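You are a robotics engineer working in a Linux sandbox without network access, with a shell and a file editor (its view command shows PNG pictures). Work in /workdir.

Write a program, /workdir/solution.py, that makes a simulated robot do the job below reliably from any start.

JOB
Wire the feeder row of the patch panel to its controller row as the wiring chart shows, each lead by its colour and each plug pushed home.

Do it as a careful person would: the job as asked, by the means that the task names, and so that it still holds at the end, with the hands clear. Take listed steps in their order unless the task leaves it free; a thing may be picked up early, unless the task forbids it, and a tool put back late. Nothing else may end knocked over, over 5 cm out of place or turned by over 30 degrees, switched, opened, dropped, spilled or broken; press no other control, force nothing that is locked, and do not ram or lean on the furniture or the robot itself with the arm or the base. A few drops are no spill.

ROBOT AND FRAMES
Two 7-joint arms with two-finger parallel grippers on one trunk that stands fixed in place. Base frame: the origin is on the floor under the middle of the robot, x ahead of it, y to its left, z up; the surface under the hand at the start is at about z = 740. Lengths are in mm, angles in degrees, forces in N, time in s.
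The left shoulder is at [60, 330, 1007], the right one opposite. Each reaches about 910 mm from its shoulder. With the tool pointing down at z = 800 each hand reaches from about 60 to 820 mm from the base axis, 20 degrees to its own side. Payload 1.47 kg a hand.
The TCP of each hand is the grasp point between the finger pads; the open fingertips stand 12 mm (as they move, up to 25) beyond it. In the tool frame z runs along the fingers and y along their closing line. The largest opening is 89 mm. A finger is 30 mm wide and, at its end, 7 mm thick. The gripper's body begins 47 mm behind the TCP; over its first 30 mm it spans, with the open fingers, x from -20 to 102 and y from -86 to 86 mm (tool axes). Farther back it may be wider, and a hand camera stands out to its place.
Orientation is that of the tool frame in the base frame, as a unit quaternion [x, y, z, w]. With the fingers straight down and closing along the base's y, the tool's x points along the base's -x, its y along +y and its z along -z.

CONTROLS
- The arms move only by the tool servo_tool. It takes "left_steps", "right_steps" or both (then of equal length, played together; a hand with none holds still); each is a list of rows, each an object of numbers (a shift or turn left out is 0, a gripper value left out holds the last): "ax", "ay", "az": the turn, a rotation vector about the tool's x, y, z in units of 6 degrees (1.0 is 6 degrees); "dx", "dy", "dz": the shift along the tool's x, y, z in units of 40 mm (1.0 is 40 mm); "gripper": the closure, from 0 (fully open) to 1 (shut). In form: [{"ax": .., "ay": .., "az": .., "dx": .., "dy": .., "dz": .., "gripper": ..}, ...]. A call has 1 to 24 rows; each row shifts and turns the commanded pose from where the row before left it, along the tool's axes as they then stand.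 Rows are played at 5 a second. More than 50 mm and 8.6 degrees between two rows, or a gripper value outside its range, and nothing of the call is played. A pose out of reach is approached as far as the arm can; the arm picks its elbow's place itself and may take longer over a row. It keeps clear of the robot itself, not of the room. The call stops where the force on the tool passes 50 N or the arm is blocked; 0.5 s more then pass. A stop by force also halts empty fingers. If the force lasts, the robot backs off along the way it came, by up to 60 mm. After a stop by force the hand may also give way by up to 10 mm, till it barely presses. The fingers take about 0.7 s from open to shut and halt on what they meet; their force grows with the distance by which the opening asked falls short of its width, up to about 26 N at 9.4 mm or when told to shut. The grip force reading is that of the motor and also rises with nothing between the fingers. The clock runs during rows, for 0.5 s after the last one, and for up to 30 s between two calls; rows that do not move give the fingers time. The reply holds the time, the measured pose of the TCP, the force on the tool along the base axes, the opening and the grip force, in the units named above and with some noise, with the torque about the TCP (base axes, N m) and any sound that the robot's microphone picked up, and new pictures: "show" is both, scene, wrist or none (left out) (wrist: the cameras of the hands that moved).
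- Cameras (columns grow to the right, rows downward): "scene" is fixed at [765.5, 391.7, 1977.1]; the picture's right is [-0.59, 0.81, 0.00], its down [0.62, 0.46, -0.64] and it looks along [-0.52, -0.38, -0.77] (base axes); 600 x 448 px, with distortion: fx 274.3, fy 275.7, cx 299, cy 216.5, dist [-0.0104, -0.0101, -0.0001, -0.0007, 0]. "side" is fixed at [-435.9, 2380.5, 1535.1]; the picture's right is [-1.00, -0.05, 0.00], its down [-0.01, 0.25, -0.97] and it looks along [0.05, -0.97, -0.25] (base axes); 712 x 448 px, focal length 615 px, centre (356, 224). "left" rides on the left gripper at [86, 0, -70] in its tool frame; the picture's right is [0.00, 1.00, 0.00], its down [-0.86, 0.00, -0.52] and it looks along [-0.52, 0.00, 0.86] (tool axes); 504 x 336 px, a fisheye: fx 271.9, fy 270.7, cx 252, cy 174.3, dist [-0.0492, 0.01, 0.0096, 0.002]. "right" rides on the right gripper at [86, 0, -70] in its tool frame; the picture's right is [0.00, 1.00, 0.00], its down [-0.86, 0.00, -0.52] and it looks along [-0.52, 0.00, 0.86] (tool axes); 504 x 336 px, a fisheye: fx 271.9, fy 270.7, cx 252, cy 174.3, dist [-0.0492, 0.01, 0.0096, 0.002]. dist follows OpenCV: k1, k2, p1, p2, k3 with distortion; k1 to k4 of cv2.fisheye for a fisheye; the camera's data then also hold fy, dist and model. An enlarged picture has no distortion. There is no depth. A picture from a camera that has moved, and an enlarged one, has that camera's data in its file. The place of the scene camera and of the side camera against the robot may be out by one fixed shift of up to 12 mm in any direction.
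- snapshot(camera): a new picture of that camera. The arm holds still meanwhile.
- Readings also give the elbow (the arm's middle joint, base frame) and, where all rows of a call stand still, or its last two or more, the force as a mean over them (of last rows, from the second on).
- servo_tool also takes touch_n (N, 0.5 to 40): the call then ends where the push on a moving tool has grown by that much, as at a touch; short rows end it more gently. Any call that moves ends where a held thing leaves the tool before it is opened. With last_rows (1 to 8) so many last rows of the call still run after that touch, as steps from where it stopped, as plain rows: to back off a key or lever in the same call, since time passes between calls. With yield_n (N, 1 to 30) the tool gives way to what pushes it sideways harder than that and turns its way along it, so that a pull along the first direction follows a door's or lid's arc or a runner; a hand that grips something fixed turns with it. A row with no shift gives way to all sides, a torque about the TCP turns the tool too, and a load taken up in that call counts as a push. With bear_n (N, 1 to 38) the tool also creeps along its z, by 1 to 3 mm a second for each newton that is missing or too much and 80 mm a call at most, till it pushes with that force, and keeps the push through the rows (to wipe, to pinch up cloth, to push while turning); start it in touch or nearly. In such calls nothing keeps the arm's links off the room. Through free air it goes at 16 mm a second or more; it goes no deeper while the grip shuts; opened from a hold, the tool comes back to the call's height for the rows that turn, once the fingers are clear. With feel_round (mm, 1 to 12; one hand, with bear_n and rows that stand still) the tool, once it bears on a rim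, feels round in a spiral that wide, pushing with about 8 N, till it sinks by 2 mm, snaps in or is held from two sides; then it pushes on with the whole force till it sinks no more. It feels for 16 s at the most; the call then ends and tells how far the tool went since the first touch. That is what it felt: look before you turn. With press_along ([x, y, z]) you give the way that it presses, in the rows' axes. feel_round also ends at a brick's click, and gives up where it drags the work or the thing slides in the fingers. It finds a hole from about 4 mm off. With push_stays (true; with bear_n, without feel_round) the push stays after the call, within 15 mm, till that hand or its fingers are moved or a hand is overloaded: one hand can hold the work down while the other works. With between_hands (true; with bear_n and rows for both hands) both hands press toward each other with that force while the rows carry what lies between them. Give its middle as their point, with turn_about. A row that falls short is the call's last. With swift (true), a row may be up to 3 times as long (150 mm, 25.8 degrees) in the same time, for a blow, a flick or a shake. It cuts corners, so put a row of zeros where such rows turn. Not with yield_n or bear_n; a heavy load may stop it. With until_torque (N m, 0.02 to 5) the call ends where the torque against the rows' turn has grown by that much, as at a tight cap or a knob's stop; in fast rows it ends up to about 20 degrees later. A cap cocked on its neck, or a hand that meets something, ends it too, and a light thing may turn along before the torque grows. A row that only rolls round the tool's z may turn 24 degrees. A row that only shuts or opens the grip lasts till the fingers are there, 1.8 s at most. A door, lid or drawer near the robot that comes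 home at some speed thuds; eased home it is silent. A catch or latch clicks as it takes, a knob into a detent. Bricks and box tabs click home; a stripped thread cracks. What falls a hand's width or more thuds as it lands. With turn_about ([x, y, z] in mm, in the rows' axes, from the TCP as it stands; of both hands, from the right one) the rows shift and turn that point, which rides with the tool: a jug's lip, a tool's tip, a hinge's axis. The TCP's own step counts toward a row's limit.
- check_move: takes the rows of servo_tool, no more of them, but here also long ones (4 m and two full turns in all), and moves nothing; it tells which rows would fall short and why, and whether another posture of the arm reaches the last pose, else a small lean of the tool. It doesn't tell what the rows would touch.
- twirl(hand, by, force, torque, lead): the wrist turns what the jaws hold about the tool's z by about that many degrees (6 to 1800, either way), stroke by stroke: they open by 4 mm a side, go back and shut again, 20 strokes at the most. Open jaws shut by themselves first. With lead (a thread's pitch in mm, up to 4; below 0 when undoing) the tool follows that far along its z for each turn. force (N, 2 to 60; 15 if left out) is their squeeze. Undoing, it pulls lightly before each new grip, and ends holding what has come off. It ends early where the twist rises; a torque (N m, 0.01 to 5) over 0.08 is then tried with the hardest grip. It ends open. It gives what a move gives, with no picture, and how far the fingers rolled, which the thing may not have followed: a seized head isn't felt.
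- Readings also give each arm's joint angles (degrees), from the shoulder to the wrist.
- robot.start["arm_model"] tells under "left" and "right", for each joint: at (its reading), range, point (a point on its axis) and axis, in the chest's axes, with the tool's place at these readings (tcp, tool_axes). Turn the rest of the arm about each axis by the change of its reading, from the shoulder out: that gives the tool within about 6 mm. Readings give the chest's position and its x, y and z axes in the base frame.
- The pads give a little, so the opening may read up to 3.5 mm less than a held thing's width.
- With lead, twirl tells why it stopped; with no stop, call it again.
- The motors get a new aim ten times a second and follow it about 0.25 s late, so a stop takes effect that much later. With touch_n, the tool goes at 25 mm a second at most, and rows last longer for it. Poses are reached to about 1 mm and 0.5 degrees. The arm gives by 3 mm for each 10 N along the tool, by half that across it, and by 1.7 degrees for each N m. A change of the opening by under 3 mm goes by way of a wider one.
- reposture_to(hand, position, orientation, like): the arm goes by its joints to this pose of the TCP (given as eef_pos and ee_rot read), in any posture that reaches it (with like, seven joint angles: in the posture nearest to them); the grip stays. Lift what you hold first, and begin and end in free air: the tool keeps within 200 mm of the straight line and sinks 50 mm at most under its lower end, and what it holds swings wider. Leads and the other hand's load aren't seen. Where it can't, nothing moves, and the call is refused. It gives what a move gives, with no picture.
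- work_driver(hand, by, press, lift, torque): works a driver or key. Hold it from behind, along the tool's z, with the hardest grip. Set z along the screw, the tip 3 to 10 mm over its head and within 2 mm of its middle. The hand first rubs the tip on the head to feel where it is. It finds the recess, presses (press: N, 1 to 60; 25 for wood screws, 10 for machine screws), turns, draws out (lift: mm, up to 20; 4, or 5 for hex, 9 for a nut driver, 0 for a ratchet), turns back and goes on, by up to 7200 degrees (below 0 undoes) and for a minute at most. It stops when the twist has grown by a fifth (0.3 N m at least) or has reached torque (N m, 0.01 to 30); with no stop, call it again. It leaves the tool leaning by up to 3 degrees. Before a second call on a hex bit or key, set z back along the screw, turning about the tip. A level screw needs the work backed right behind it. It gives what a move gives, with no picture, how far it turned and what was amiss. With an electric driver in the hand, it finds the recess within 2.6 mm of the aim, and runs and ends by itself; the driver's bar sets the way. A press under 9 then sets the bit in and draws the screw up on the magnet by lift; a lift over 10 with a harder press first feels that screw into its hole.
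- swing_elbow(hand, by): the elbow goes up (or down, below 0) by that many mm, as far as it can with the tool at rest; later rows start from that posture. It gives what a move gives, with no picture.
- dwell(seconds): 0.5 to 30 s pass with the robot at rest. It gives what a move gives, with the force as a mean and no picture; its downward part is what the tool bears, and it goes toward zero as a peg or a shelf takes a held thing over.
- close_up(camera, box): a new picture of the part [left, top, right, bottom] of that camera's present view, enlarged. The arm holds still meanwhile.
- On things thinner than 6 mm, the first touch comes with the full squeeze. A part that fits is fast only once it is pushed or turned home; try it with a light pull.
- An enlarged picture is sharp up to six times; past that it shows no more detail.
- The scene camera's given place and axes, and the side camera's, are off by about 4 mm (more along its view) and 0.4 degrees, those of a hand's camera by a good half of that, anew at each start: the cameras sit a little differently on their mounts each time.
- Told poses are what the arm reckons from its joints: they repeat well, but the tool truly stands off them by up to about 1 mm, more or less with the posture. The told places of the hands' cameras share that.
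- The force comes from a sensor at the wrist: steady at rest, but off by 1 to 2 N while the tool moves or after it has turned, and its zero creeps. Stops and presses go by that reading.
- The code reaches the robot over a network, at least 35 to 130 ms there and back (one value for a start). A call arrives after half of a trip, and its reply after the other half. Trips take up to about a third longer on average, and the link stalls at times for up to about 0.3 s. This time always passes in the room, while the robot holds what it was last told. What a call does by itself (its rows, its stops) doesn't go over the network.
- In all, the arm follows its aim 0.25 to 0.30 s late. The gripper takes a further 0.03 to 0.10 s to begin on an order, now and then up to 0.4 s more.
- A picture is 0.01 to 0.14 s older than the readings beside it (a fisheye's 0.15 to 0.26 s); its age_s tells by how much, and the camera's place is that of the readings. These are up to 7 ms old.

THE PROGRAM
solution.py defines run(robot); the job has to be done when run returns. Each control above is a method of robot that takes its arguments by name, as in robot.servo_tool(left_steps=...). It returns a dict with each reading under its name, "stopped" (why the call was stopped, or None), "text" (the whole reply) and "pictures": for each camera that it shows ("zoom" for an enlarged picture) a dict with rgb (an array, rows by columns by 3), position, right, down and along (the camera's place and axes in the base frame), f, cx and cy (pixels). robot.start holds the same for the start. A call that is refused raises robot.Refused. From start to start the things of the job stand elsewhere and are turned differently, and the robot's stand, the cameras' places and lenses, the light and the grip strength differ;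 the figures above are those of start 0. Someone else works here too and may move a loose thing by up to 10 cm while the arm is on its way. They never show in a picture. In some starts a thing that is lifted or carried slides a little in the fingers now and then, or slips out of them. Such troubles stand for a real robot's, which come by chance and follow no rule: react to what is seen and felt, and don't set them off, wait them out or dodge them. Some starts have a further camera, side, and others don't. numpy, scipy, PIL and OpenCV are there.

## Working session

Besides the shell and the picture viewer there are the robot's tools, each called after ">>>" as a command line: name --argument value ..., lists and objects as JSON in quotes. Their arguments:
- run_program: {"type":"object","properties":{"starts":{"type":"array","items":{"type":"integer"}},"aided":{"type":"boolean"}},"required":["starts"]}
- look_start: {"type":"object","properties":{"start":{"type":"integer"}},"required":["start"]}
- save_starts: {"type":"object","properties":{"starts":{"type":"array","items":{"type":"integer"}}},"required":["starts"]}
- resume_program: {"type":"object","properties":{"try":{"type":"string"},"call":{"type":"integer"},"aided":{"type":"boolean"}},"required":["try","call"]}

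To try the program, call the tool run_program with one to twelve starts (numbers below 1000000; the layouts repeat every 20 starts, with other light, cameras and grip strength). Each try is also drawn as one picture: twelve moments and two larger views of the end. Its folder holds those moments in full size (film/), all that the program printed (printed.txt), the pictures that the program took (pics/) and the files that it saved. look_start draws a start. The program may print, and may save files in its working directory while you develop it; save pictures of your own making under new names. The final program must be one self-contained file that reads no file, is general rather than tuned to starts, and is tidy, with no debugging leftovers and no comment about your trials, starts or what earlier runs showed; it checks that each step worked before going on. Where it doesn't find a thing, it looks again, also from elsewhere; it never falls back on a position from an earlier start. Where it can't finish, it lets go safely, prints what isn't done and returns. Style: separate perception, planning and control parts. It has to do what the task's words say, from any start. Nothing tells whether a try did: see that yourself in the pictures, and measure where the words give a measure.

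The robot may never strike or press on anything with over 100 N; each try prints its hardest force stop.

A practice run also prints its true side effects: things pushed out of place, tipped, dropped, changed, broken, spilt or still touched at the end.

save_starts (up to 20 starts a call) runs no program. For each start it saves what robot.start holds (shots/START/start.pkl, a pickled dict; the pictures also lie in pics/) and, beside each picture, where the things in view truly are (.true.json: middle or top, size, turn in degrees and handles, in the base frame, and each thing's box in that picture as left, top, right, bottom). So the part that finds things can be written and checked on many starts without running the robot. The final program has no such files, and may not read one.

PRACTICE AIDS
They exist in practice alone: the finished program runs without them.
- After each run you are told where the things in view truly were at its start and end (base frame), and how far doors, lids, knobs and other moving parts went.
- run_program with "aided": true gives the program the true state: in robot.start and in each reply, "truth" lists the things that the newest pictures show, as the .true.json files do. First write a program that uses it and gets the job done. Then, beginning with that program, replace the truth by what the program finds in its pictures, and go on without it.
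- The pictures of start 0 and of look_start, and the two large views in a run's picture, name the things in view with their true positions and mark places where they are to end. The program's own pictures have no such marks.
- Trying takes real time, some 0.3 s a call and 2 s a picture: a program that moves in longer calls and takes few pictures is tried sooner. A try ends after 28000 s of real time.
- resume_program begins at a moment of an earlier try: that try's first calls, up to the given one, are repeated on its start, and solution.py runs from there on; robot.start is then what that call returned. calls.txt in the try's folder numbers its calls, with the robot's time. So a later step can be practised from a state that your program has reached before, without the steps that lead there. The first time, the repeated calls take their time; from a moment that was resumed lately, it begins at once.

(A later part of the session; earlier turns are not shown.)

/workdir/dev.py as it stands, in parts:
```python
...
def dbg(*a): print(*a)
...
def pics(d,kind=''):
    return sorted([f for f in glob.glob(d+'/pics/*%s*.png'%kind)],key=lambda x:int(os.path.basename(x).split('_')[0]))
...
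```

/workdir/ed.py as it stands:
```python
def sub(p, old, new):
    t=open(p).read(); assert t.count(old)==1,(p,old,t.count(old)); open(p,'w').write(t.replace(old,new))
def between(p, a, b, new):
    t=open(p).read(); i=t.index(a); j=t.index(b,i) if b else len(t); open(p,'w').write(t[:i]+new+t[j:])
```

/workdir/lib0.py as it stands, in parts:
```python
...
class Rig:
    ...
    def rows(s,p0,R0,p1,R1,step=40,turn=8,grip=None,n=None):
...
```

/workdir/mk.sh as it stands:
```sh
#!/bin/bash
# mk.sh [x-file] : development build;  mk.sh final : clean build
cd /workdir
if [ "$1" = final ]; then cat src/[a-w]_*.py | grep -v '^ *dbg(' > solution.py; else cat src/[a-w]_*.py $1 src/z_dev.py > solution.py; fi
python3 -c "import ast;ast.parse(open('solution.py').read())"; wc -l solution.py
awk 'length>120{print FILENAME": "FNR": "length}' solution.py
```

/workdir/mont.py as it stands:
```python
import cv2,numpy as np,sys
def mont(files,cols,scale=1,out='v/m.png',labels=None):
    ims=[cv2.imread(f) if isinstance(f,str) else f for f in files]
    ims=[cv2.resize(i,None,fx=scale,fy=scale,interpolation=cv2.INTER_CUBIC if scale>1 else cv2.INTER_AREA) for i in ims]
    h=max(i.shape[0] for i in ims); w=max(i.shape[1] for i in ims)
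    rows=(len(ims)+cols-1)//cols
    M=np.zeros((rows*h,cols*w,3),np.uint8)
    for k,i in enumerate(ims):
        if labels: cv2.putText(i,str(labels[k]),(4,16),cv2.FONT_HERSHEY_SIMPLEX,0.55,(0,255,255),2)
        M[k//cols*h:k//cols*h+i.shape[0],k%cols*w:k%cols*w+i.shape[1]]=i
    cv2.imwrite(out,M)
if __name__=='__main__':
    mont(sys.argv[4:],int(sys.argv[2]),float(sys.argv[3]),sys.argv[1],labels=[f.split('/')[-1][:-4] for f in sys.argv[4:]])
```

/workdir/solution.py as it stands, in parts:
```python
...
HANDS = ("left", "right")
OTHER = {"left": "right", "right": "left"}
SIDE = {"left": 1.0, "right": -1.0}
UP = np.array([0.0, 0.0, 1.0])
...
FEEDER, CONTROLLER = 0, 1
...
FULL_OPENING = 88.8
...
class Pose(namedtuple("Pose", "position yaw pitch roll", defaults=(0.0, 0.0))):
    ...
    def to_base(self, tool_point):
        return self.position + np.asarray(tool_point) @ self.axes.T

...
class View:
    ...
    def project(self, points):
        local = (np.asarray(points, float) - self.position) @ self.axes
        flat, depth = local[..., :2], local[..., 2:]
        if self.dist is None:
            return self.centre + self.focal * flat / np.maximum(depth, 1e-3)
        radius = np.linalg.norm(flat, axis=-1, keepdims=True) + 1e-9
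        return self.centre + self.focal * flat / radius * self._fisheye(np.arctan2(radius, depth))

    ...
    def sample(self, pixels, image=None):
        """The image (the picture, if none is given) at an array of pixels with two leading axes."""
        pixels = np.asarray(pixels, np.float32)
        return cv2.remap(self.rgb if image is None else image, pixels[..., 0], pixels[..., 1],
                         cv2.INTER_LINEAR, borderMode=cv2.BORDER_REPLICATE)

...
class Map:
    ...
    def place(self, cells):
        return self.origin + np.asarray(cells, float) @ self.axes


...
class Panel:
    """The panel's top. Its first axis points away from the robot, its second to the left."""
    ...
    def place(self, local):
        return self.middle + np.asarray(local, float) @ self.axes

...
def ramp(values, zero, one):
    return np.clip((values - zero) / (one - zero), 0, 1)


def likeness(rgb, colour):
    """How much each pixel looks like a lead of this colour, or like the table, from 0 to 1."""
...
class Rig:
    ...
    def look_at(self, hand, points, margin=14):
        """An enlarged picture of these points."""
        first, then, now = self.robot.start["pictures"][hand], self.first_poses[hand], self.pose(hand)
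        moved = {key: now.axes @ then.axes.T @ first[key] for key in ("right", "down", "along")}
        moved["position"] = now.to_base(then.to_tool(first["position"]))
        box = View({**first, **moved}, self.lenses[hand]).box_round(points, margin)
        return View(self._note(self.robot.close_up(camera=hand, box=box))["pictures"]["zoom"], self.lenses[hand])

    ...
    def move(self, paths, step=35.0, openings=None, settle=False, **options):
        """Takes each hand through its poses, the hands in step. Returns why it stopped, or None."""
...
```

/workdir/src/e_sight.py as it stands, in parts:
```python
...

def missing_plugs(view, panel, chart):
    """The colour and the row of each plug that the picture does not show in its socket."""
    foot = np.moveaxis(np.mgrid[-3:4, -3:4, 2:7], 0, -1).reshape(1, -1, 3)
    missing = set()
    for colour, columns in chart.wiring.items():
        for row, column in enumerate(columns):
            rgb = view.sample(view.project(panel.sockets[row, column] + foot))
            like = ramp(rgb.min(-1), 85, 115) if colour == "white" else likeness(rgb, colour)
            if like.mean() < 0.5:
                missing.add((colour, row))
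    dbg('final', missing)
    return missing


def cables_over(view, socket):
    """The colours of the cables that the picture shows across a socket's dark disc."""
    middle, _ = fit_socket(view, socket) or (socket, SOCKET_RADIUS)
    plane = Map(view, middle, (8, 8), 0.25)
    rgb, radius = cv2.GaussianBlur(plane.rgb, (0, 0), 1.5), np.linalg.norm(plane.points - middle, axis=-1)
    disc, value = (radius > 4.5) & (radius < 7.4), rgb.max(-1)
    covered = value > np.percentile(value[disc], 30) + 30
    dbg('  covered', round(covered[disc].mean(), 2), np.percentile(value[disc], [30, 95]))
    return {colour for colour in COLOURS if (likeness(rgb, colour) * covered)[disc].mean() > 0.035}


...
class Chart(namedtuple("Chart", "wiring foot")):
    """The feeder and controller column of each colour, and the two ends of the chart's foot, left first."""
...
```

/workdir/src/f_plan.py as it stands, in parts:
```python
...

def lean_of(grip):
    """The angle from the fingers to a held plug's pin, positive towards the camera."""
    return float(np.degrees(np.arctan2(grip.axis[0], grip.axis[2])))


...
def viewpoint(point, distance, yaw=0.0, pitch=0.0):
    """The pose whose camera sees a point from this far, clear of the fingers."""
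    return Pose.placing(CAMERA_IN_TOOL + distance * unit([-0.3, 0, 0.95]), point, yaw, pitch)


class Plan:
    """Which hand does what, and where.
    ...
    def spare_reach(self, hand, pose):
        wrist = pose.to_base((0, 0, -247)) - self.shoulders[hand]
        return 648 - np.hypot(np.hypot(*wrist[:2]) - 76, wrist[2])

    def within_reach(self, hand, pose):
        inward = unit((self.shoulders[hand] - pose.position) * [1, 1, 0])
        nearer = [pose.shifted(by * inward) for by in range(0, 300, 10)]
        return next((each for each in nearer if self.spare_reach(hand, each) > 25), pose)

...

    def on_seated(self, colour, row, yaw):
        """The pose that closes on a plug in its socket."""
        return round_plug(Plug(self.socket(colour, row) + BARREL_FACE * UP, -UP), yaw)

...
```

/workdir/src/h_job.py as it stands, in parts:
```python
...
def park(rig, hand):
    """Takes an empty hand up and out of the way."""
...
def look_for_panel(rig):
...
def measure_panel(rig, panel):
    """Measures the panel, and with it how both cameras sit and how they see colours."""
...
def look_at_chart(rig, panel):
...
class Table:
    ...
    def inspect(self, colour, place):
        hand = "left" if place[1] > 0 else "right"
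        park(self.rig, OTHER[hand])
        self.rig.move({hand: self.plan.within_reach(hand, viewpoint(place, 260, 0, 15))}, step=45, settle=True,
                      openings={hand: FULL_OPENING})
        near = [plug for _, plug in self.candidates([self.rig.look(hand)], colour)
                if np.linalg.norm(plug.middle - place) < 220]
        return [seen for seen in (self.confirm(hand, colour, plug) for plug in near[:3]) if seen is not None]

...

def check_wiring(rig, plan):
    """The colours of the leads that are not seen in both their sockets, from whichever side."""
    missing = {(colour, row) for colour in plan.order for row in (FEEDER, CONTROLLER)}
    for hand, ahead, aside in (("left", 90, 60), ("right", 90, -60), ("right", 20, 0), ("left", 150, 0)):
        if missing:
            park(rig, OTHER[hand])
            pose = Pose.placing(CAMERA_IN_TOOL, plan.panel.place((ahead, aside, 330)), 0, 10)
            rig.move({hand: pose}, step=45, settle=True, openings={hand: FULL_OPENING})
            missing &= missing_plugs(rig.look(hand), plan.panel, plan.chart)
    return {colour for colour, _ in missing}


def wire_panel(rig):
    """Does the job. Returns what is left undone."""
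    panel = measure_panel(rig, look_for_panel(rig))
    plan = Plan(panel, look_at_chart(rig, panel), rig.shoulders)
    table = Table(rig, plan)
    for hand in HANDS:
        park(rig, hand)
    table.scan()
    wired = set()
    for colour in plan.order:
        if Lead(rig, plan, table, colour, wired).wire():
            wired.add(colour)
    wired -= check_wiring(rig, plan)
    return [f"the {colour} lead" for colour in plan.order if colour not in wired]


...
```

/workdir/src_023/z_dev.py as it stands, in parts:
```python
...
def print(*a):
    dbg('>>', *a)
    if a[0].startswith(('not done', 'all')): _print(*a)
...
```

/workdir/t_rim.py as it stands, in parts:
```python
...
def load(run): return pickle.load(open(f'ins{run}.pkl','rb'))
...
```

View /workdir/v/a.png

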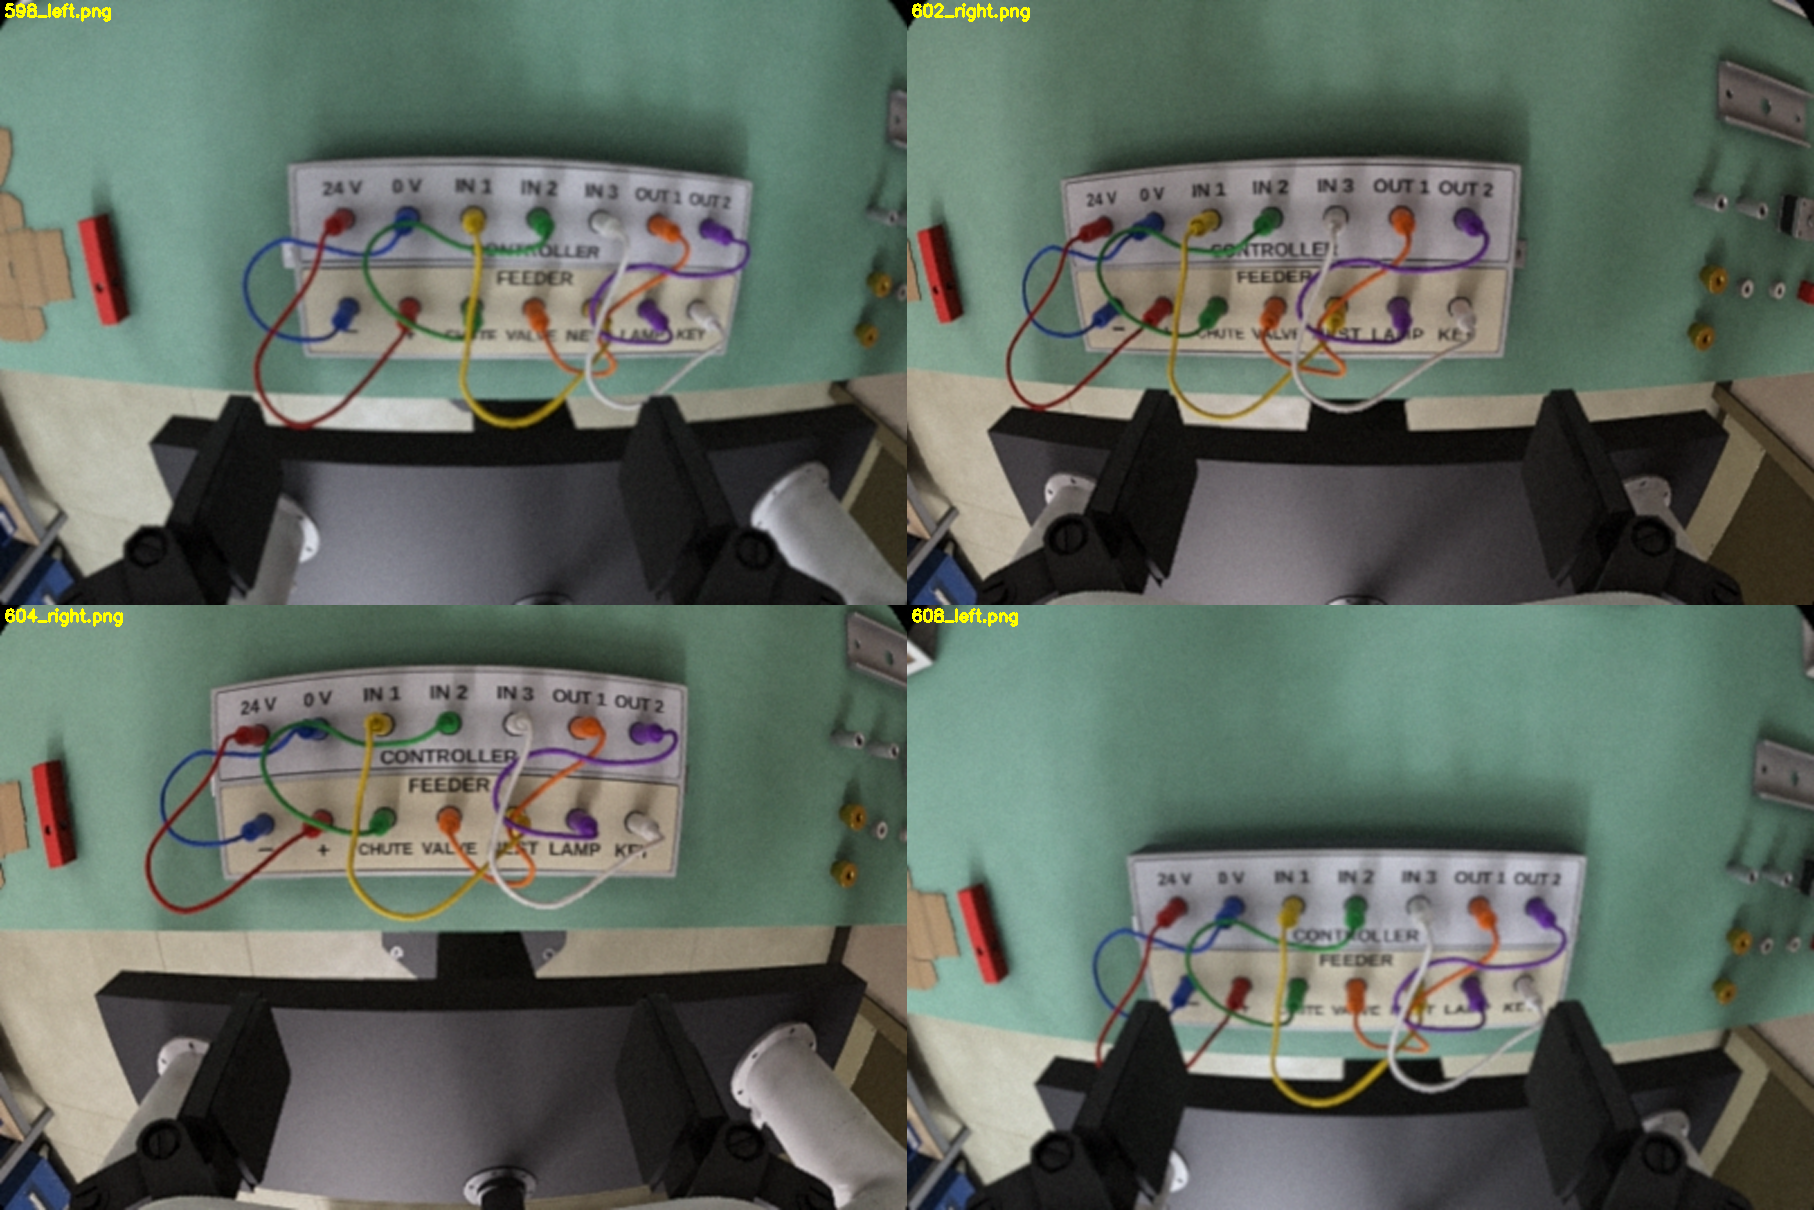

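```bash
cd /workdir && python3 - <<'P'
from dev import *
ims=[];lab=[]
for d in sorted(glob.glob('runs/024_*')):
    f=pics(d); k=max(i for i,x in enumerate(f) if 'zoom' in x)
    im=cv2.imread(f[k+1])[70:250,120:440]
    ims.append(cv2.resize(im,None,fx=1.9,fy=1.9,interpolation=cv2.INTER_CUBIC)); lab.append(d[-3:])
mont(ims,3,1.0,'v/a.png',lab)
P
```

```text
(no output)
```

View /workdir/v/a.png

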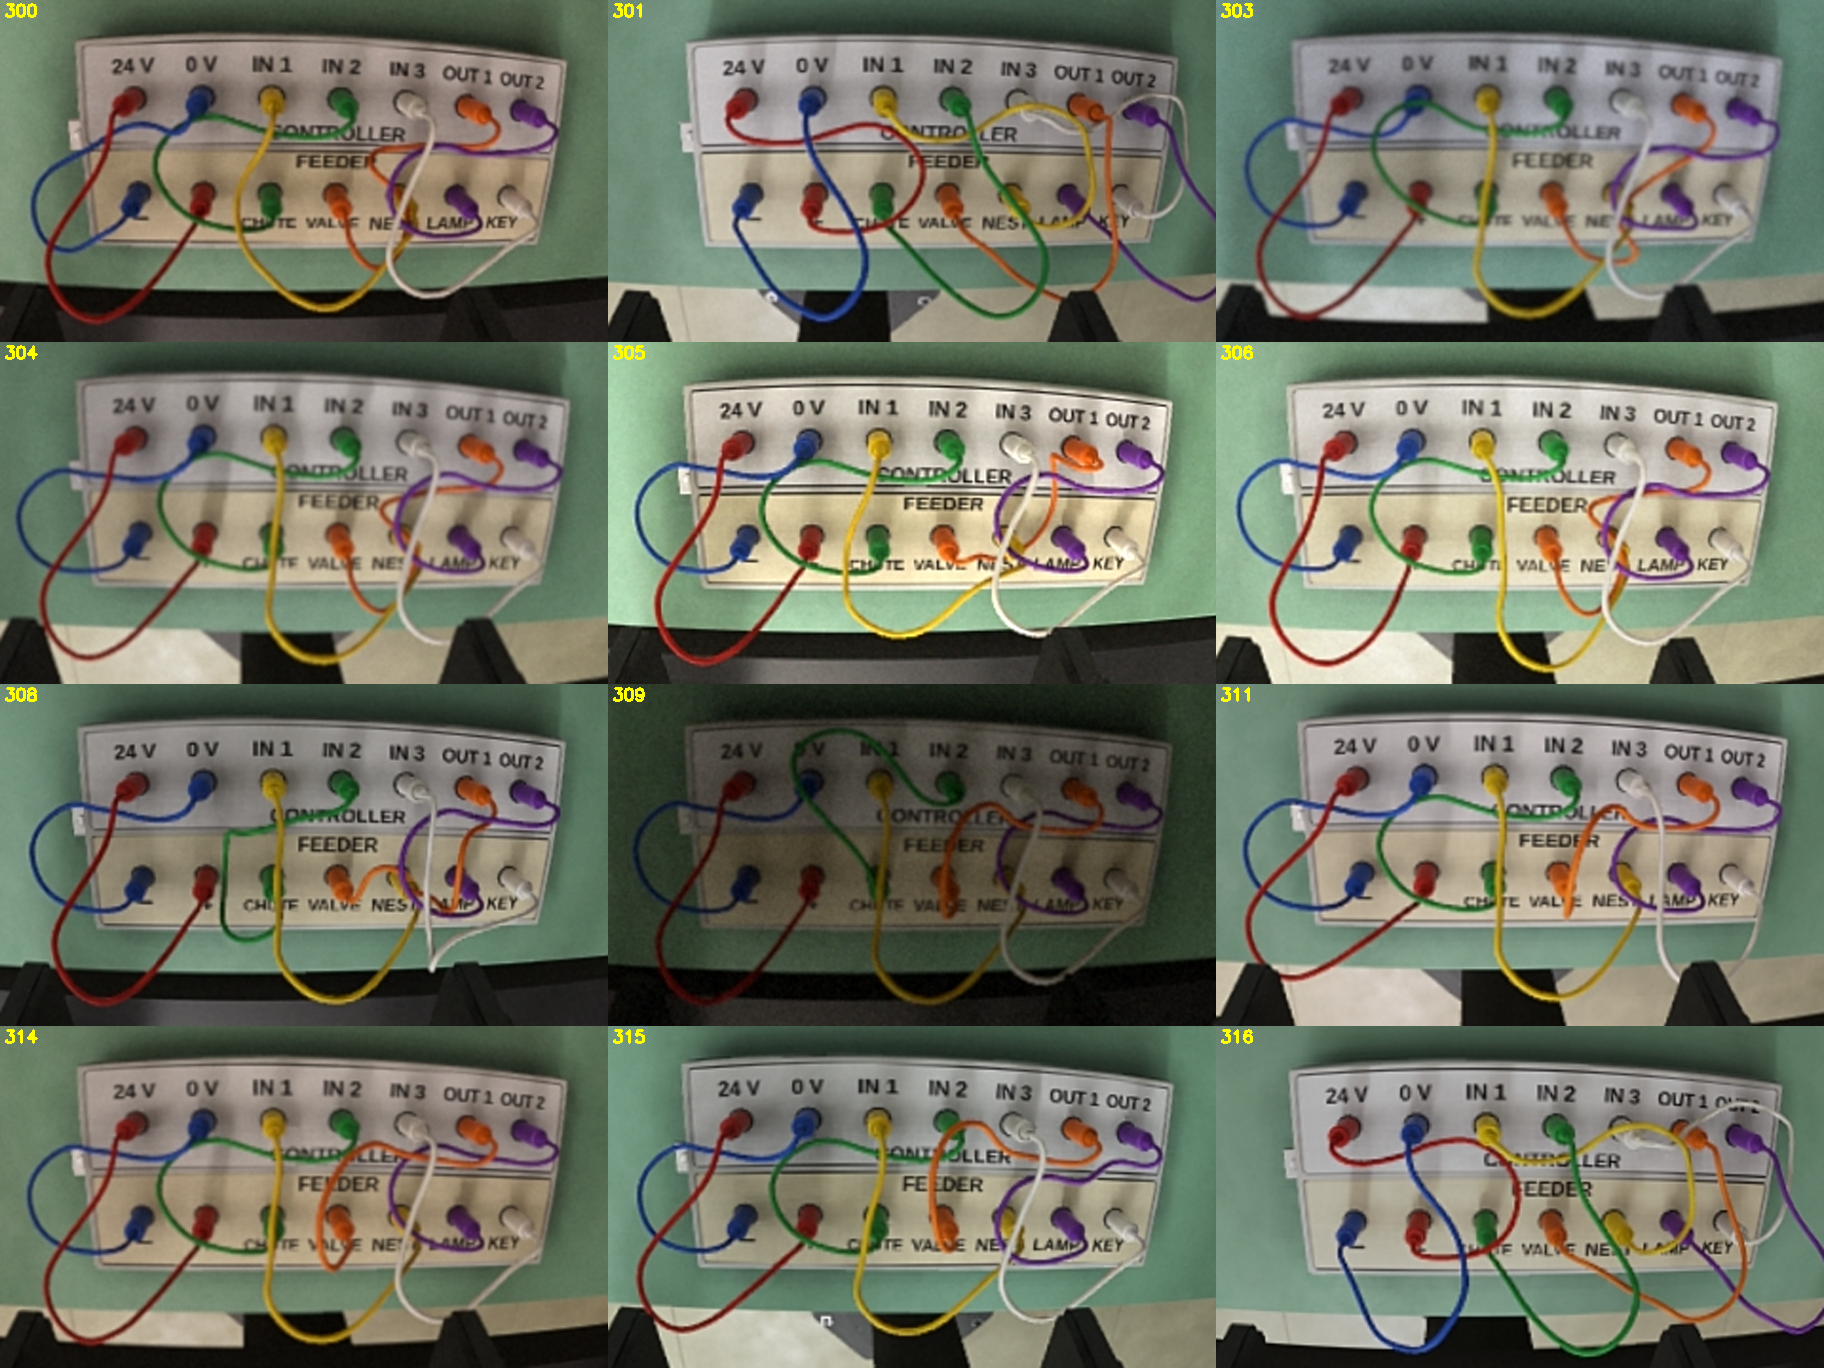

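View /workdir/runs/024_start306/film.png

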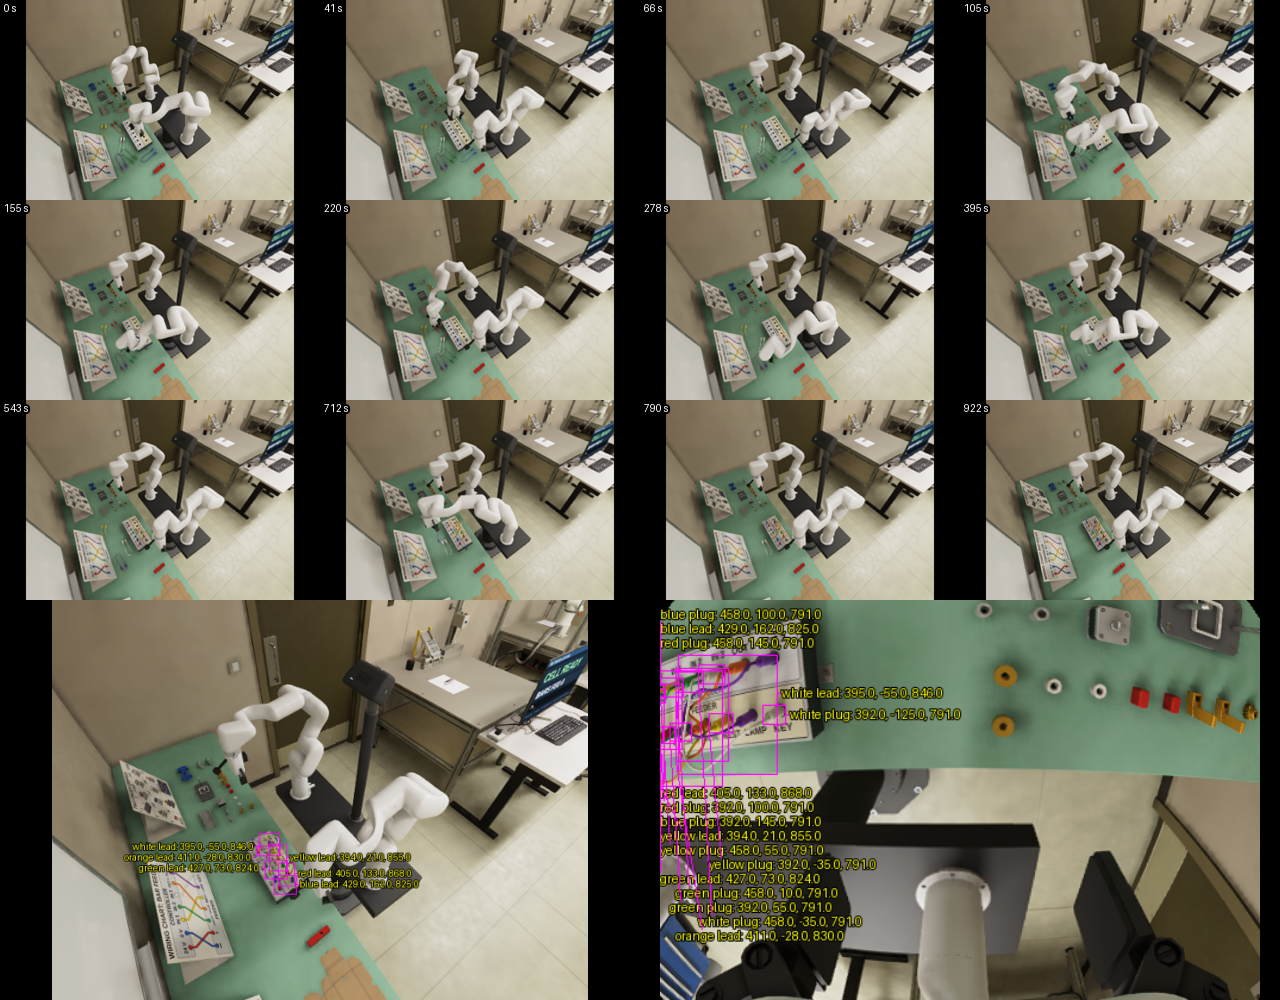

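```bash
cd /workdir && cp solution.py sol_024.py && cp -r src src_024 && python3 - <<'P'
from ed import *
between('src/e_sight.py','def missing_plugs(view, panel, chart):','def cables_over','''def shows_plug(view, colour, socket):
    """Whether the picture shows a plug of this colour in place of a socket's dark disc."""
    foot = np.moveaxis(np.mgrid[-3:4, -3:4, 2:7], 0, -1).reshape(1, -1, 3)
    rgb = view.sample(view.project(socket + foot))
    like = ramp(rgb.min(-1), 85, 115) if colour == "white" else likeness(rgb, colour)
    dbg('final', colour, round(like.mean(), 2))
    return like.mean() > 0.5


''')
sub('src/f_plan.py','''    def on_seated(self, colour, row, yaw):''','''    def plug_views(self, hand, socket):
        """Poses that look at a seated plug from one side after another, from above the cables' arches."""
        return [self.within_reach(hand, viewpoint(socket, 285, SIDE[hand] * yaw, pitch))
                for yaw, pitch in ((0, -22), (50, -15), (0, 30), (90, -15), (0, 0), (-40, -5))]

    def on_seated(self, colour, row, yaw):''')
between('src/h_job.py','def check_wiring(rig, plan):','def wire_panel','''def is_in_socket(rig, plan, colour, row):
    """Whether a plug is seen in its socket, from whichever side."""
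    socket = plan.socket(colour, row)
    hand = nearer_hand(socket)
    park(rig, OTHER[hand])
    for pose in plan.plug_views(hand, socket):
        rig.move({hand: pose}, step=45, settle=True, openings={hand: FULL_OPENING})
        if shows_plug(rig.look_at(hand, [socket, socket + 30 * UP]), colour, socket):
            return True
    return False


def check_wiring(rig, plan, colours):
    """Those of these leads that are seen in both their sockets."""
    plugs = sorted(((colour, row) for colour in colours for row in (FEEDER, CONTROLLER)),
                   key=lambda plug: (plan.socket(*plug)[1], plug[1]))
    return colours - {colour for colour, row in plugs if not is_in_socket(rig, plan, colour, row)}


''')
sub('src/h_job.py','    wired -= check_wiring(rig, plan)\n','    wired = check_wiring(rig, plan, wired)\n')
sub('src/h_job.py','        hand = "left" if place[1] > 0 else "right"\n','        hand = nearer_hand(place)\n')
sub('src/f_plan.py','''def lean_of(grip):''','''def nearer_hand(place):
    return "left" if place[1] > 0 else "right"


def lean_of(grip):''')
P
./mk.sh final; cat > t_views.py <<'P'
from dev import *
st=pickle.load(open('shots/0/start.pkl','rb'))
chest=np.array(st['chest position']); sh={h:chest+st['arm_model'][h]['point'][0] for h in HANDS}
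ch=Chart({'blue':(0,1),'red':(1,0),'green':(2,3),'orange':(3,5),'yellow':(4,2),'purple':(5,6),'white':(6,4)},None)
for x,y in ((325,110),(325,-90),(475,60),(475,-90)):
    p=Plan(Panel((x,y,780),0),ch,sh); rows=[]
    for s in p.panel.sockets.reshape(-1,3):
        h=nearer_hand(s)
        rows.append([(p.spare_reach(h,q),q.to_base([(a,b,25) for a in (-15,15) for b in (-52,52)])[:,2].min(),q.to_base((0,0,-247))[0],np.hypot(*(q.to_base((0,0,-247))-sh[h])[:2])) for q in p.plug_views(h,s)])
    print(x,y,'min over sockets (spare, fingertip z, wrist x, wrist radius)\n',np.min(rows,0).round().T)
P
python3 t_views.py; cat src/y_resume.py; tail -30 runs/024_start303/calls.txt | head -12
```

```text
1599 solution.py
325 110 min over sockets (spare, fingertip z, wrist x, wrist radius)
 [[129. 235. 357. 300. 230. 198.]
 [938. 947. 925. 947. 957. 955.]
 [460. 367.  67. 292. 292. 322.]
 [409. 306.  85. 232. 247. 284.]]
325 -90 min over sockets (spare, fingertip z, wrist x, wrist radius)
 [[118. 226. 340. 291. 218. 185.]
 [938. 947. 925. 947. 957. 955.]
 [460. 367.  67. 292. 292. 322.]
 [413. 307. 105. 232. 254. 292.]]
475 60 min over sockets (spare, fingertip z, wrist x, wrist radius)
 [[ 28. 113. 298. 185. 127.  92.]
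 [938. 947. 925. 947. 957. 955.]
 [610. 517. 217. 442. 442. 472.]
 [566. 459. 207. 382. 405. 442.]]
475 -90 min over sockets (spare, fingertip z, wrist x, wrist radius)
 [[ 26. 108. 287. 180. 119.  84.]
 [938. 947. 925. 947. 957. 955.]
 [610. 517. 217. 442. 442. 472.]
 [560. 457. 189. 382. 396. 432.]]
def resumed(robot, panel, mounts, wiring=None):
    """Rig and Plan for a resumed try (development only)."""
    start = dict(robot.start); start['pictures'] = {}
    for hand in HANDS:
        r = robot.snapshot(camera=hand); start['pictures'][hand] = r['pictures'][hand]
        start.update({k: v for k, v in r.items() if k != 'pictures'})
    start['arm_model'] = {h: {'point': [np.array([60.0, SIDE[h] * 330, 0])]} for h in HANDS}
    start.setdefault('chest position', [0, 0, 1007])
    robot.start = start
    rig = Rig(robot)
    for hand in HANDS: rig.lenses[hand].mount = np.array(mounts[hand], float)
    panel = Panel(panel[:3], panel[3])
    foot = np.array([panel.place((304, 130, -40)), panel.place((304, -200, -40))])
    chart = Chart({'red': (1, 0), 'orange': (3, 5), 'yellow': (4, 2), 'green': (2, 3), 'blue': (0, 1), 'purple': (5, 6), 'white': (6, 4)}, foot)
    return rig, Plan(panel, chart, rig.shoulders)
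528 848.1 s close_up
529 852.1 s servo_tool
530 852.2 s close_up
531 853.5 s servo_tool
532 855.8 s servo_tool
533 856.9 s servo_tool
534 858.1 s servo_tool
535 859.1 s servo_tool
536 860.2 s servo_tool
537 864.1 s servo_tool
538 865.1 s servo_tool
539 865.2 s close_up
```

```bash
cd /workdir && python3 - <<'P'
from ed import *
sub('src/f_plan.py','((0, -22), (50, -15), (0, 30), (90, -15), (0, 0), (-40, -5))','((0, -22), (50, -15), (90, -15), (0, 10), (-40, -5))')
P
cat > src/x_empty.py <<'P'

def wire_panel(rig):
    panel = measure_panel(rig, look_for_panel(rig))
    plan = Plan(panel, look_at_chart(rig, panel), rig.shoulders)
    return ["TEST on the unwired panel, seen: %s" % check_wiring(rig, plan, set(plan.order))]
P
./mk.sh src/x_empty.py | head -1
```

```text
1667 solution.py
```

>>> run_program --starts '[0,1,15,19]'

```text
start 0: the program ran to its end; ended at 258 s after 168 calls; force stops 0; side effects: none; picture: runs/025_start0/film.png
truly, at the start (base frame, mm): red lead middle [511.0, -37.0, 743.0]; red plug middle [489.0, -123.0, 747.0], turned 153.0 degrees; red plug middle [454.0, -104.0, 747.0], turned 153.0 degrees; blue lead middle [397.0, 375.0, 743.0]; blue plug middle [333.0, 346.0, 747.0], turned 100.0 degrees; blue plug middle [326.0, 385.0, 747.0], turned 100.0 degrees; yellow lead middle [607.0, -57.0, 743.0]; yellow plug middle [577.0, -134.0, 747.0], turned 145.0 degrees; yellow plug middle [544.0, -111.0, 747.0], turned 145.0 degrees; green lead middle [439.0, 330.0, 743.0]; green plug middle [433.0, 418.0, 747.0], turned -9.0 degrees; green plug middle [473.0, 412.0, 747.0], turned -9.0 degrees; white lead middle [532.0, 254.0, 744.0]; white plug middle [524.0, 167.0, 747.0], turned 163.0 degrees; white plug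 middle [486.0, 178.0, 747.0], turned 162.0 degrees; orange lead middle [363.0, -167.0, 743.0]
truly, at the end (base frame, mm): red lead middle [511.0, -37.0, 743.0]; red plug middle [489.0, -123.0, 747.0], turned 153.0 degrees; red plug middle [454.0, -104.0, 747.0], turned 153.0 degrees; blue lead middle [397.0, 375.0, 743.0]; blue plug middle [333.0, 346.0, 747.0], turned 100.0 degrees; blue plug middle [326.0, 385.0, 747.0], turned 100.0 degrees; yellow lead middle [607.0, -57.0, 743.0]; yellow plug middle [577.0, -134.0, 747.0], turned 145.0 degrees; yellow plug middle [544.0, -111.0, 747.0], turned 145.0 degrees; green lead middle [439.0, 330.0, 743.0]; green plug middle [433.0, 418.0, 747.0], turned -9.0 degrees; green plug middle [473.0, 412.0, 747.0], turned -9.0 degrees; white lead middle [532.0, 254.0, 744.0]; white plug middle [524.0, 167.0, 747.0], turned 163.0 degrees; white plug middle [486.0, 178.0, 747.0], turned 162.0 degrees; orange lead middle [363.0, -167.0, 743.0]
not done: TEST on the unwired panel, seen: set()

start 1: the program ran to its end; ended at 266 s after 168 calls; force stops 0; side effects: none; picture: runs/025_start1/film.png
truly, at the start (base frame, mm): red lead middle [632.0, -220.0, 745.0]; red plug middle [634.0, -308.0, 747.0], turned 170.0 degrees; red plug middle [594.0, -300.0, 747.0], turned 168.0 degrees; blue lead middle [482.0, 177.0, 743.0]; blue plug middle [394.0, 170.0, 747.0], turned 82.0 degrees; blue plug middle [400.0, 210.0, 747.0], turned 82.0 degrees; yellow lead middle [681.0, -246.0, 743.0]; yellow plug middle [738.0, -314.0, 747.0], turned -153.0 degrees; yellow plug middle [702.0, -332.0, 747.0], turned -155.0 degrees; green lead middle [680.0, 139.0, 743.0]; green plug middle [622.0, 205.0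, 747.0], turned 28.0 degrees; green plug middle [657.0, 224.0, 747.0], turned 29.0 degrees; white lead middle [583.0, -17.0, 743.0]; white plug middle [635.0, -87.0, 747.0], turned -154.0 degrees; white plug middle [599.0, -105.0, 747.0], turned -154.0 degrees; orange lead middle [581.0, -327.0, 743.0]
truly, at the end (base frame, mm): red lead middle [632.0, -220.0, 745.0]; red plug middle [634.0, -308.0, 747.0], turned 170.0 degrees; red plug middle [594.0, -300.0, 747.0], turned 168.0 degrees; blue lead middle [482.0, 177.0, 743.0]; blue plug middle [394.0, 170.0, 747.0], turned 82.0 degrees; blue plug middle [400.0, 210.0, 747.0], turned 82.0 degrees; yellow lead middle [681.0, -246.0, 743.0]; yellow plug middle [702.0, -332.0, 747.0], turned -155.0 degrees; green lead middle [680.0, 139.0, 743.0]; green plug middle [622.0, 205.0, 747.0], turned 28.0 degrees; green plug middle [657.0, 224.0, 747.0], turned 29.0 degrees; white lead middle [583.0, -17.0, 743.0]; white plug middle [635.0, -87.0, 747.0], turned -154.0 degrees; white plug middle [599.0, -105.0, 747.0], turned -154.0 degrees; orange lead middle [581.0, -327.0, 743.0]; orange plug middle [502.0, -344.0, 747.0], turned 103.0 degrees
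not done: TEST on the unwired panel, seen: set()

start 15: the program ran to its end; ended at 260 s after 168 calls; force stops 0; side effects: none; picture: runs/025_start15/film.png
truly, at the start (base frame, mm): red lead middle [586.0, -21.0, 743.0]; red plug middle [639.0, -90.0, 747.0], turned -154.0 degrees; red plug middle [603.0, -108.0, 747.0], turned -154.0 degrees; blue lead middle [587.0, 378.0, 743.0]; blue plug middle [514.0, 330.0, 747.0], turned 110.0 degrees; blue plug middle [500.0, 367.0, 747.0], turned 110.0 degrees; yellow lead middle [721.0, -188.0, 743.0]; yellow plug middle [696.0, -272.0, 747.0], turned 151.0 degrees; yellow plug middle [662.0, -253.0, 747.0], turned 151.0 degrees; green lead middle [586.0, 248.0, 743.0]; green plug middle [604.0, 335.0, 747.0], turned -27.0 degrees; green plug middle [640.0, 317.0, 747.0], turned -27.0 degrees; white lead middle [684.0, 208.0, 743.0]; white plug middle [686.0, 119.0, 747.0], turned 168.0 degrees; white plug middle [647.0, 128.0, 747.0], turned 168.0 degrees; orange lead middle [529.0, -217.0, 743.0]
truly, at the end (base frame, mm): red lead middle [586.0, -21.0, 743.0]; red plug middle [639.0, -90.0, 747.0], turned -154.0 degrees; red plug middle [603.0, -108.0, 747.0], turned -154.0 degrees; blue lead middle [587.0, 378.0, 743.0]; blue plug middle [514.0, 330.0, 747.0], turned 110.0 degrees; blue plug middle [500.0, 367.0, 747.0], turned 110.0 degrees; yellow lead middle [721.0, -188.0, 743.0]; yellow plug middle [696.0, -272.0, 747.0], turned 151.0 degrees; yellow plug middle [662.0, -253.0, 747.0], turned 151.0 degrees; green lead middle [586.0, 248.0, 743.0]; green plug middle [604.0, 335.0, 747.0], turned -27.0 degrees; green plug middle [640.0, 317.0, 747.0], turned -27.0 degrees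; white lead middle [684.0, 208.0, 743.0]; white plug middle [686.0, 119.0, 747.0], turned 168.0 degrees; white plug middle [647.0, 128.0, 747.0], turned 168.0 degrees; orange lead middle [529.0, -217.0, 743.0]
not done: TEST on the unwired panel, seen: set()

start 19: the program ran to its end; ended at 265 s after 168 calls; force stops 0; side effects: none; picture: runs/025_start19/film.png
truly, at the start (base frame, mm): red lead middle [448.0, -237.0, 743.0]; red plug middle [486.0, -316.0, 747.0], turned -167.0 degrees; red plug middle [447.0, -325.0, 747.0], turned -167.0 degrees; blue lead middle [343.0, 124.0, 743.0]; blue plug middle [254.0, 135.0, 747.0], turned 60.0 degrees; blue plug middle [274.0, 169.0, 747.0], turned 60.0 degrees; yellow lead middle [578.0, -259.0, 743.0]; yellow plug middle [570.0, -347.0, 747.0], turned 161.0 degrees; yellow plug middle [532.0, -334.0, 747.0], turned 161.0 degrees; green lead middle [460.0, 78.0, 743.0]; green plug middle [446.0, 166.0, 747.0], turned -4.0 degrees; green plug middle [486.0, 163.0, 747.0], turned -4.0 degrees; white lead middle [512.0, -70.0, 744.0]; white plug middle [528.0, -157.0, 747.0], turned 178.0 degrees; white plug middle [488.0, -155.0, 747.0], turned 178.0 degrees; orange lead middle [408.0, -403.0, 743.0]
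truly, at the end (base frame, mm): red lead middle [448.0, -237.0, 743.0]; red plug middle [486.0, -316.0, 747.0], turned -167.0 degrees; red plug middle [447.0, -325.0, 747.0], turned -167.0 degrees; blue lead middle [343.0, 124.0, 743.0]; blue plug middle [254.0, 135.0, 747.0], turned 60.0 degrees; blue plug middle [274.0, 169.0, 747.0], turned 60.0 degrees; yellow lead middle [578.0, -259.0, 743.0]; yellow plug middle [570.0, -347.0, 747.0], turned 161.0 degrees; yellow plug middle [532.0, -334.0, 747.0], turned 161.0 degrees; green lead middle [460.0, 78.0, 743.0]; green plug middle [446.0, 166.0, 747.0], turned -4.0 degrees; green plug middle [486.0, 163.0, 747.0], turned -4.0 degrees; white lead middle [512.0, -70.0, 744.0]; white plug middle [528.0, -157.0, 747.0], turned 178.0 degrees; white plug middle [488.0, -155.0, 747.0], turned 178.0 degrees; orange lead middle [408.0, -403.0, 743.0]
not done: TEST on the unwired panel, seen: set()
```

```bash
cd /workdir && for s in 0 1 15 19; do grep '^final' runs/025_start$s/dev.txt | awk '{if($3>m[$2])m[$2]=$3}END{for(k in m)printf "%s %s  ",k,m[k]; print ""}'; grep -c -i "out of reach\|REFUSED\|stopped" runs/025_start$s/dev.txt; done; ./mk.sh final; grep -n "dbg\|TEST" solution.py
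```

```text
orange   purple   red   yellow   white 0.21  blue   green   
0
orange   purple   red   yellow   white 0.23  blue   green   
0
orange   purple   red   yellow   white 0.46  blue   green   
0
orange   purple   red   yellow   white 0.2  blue   green   
0
1599 solution.py
```

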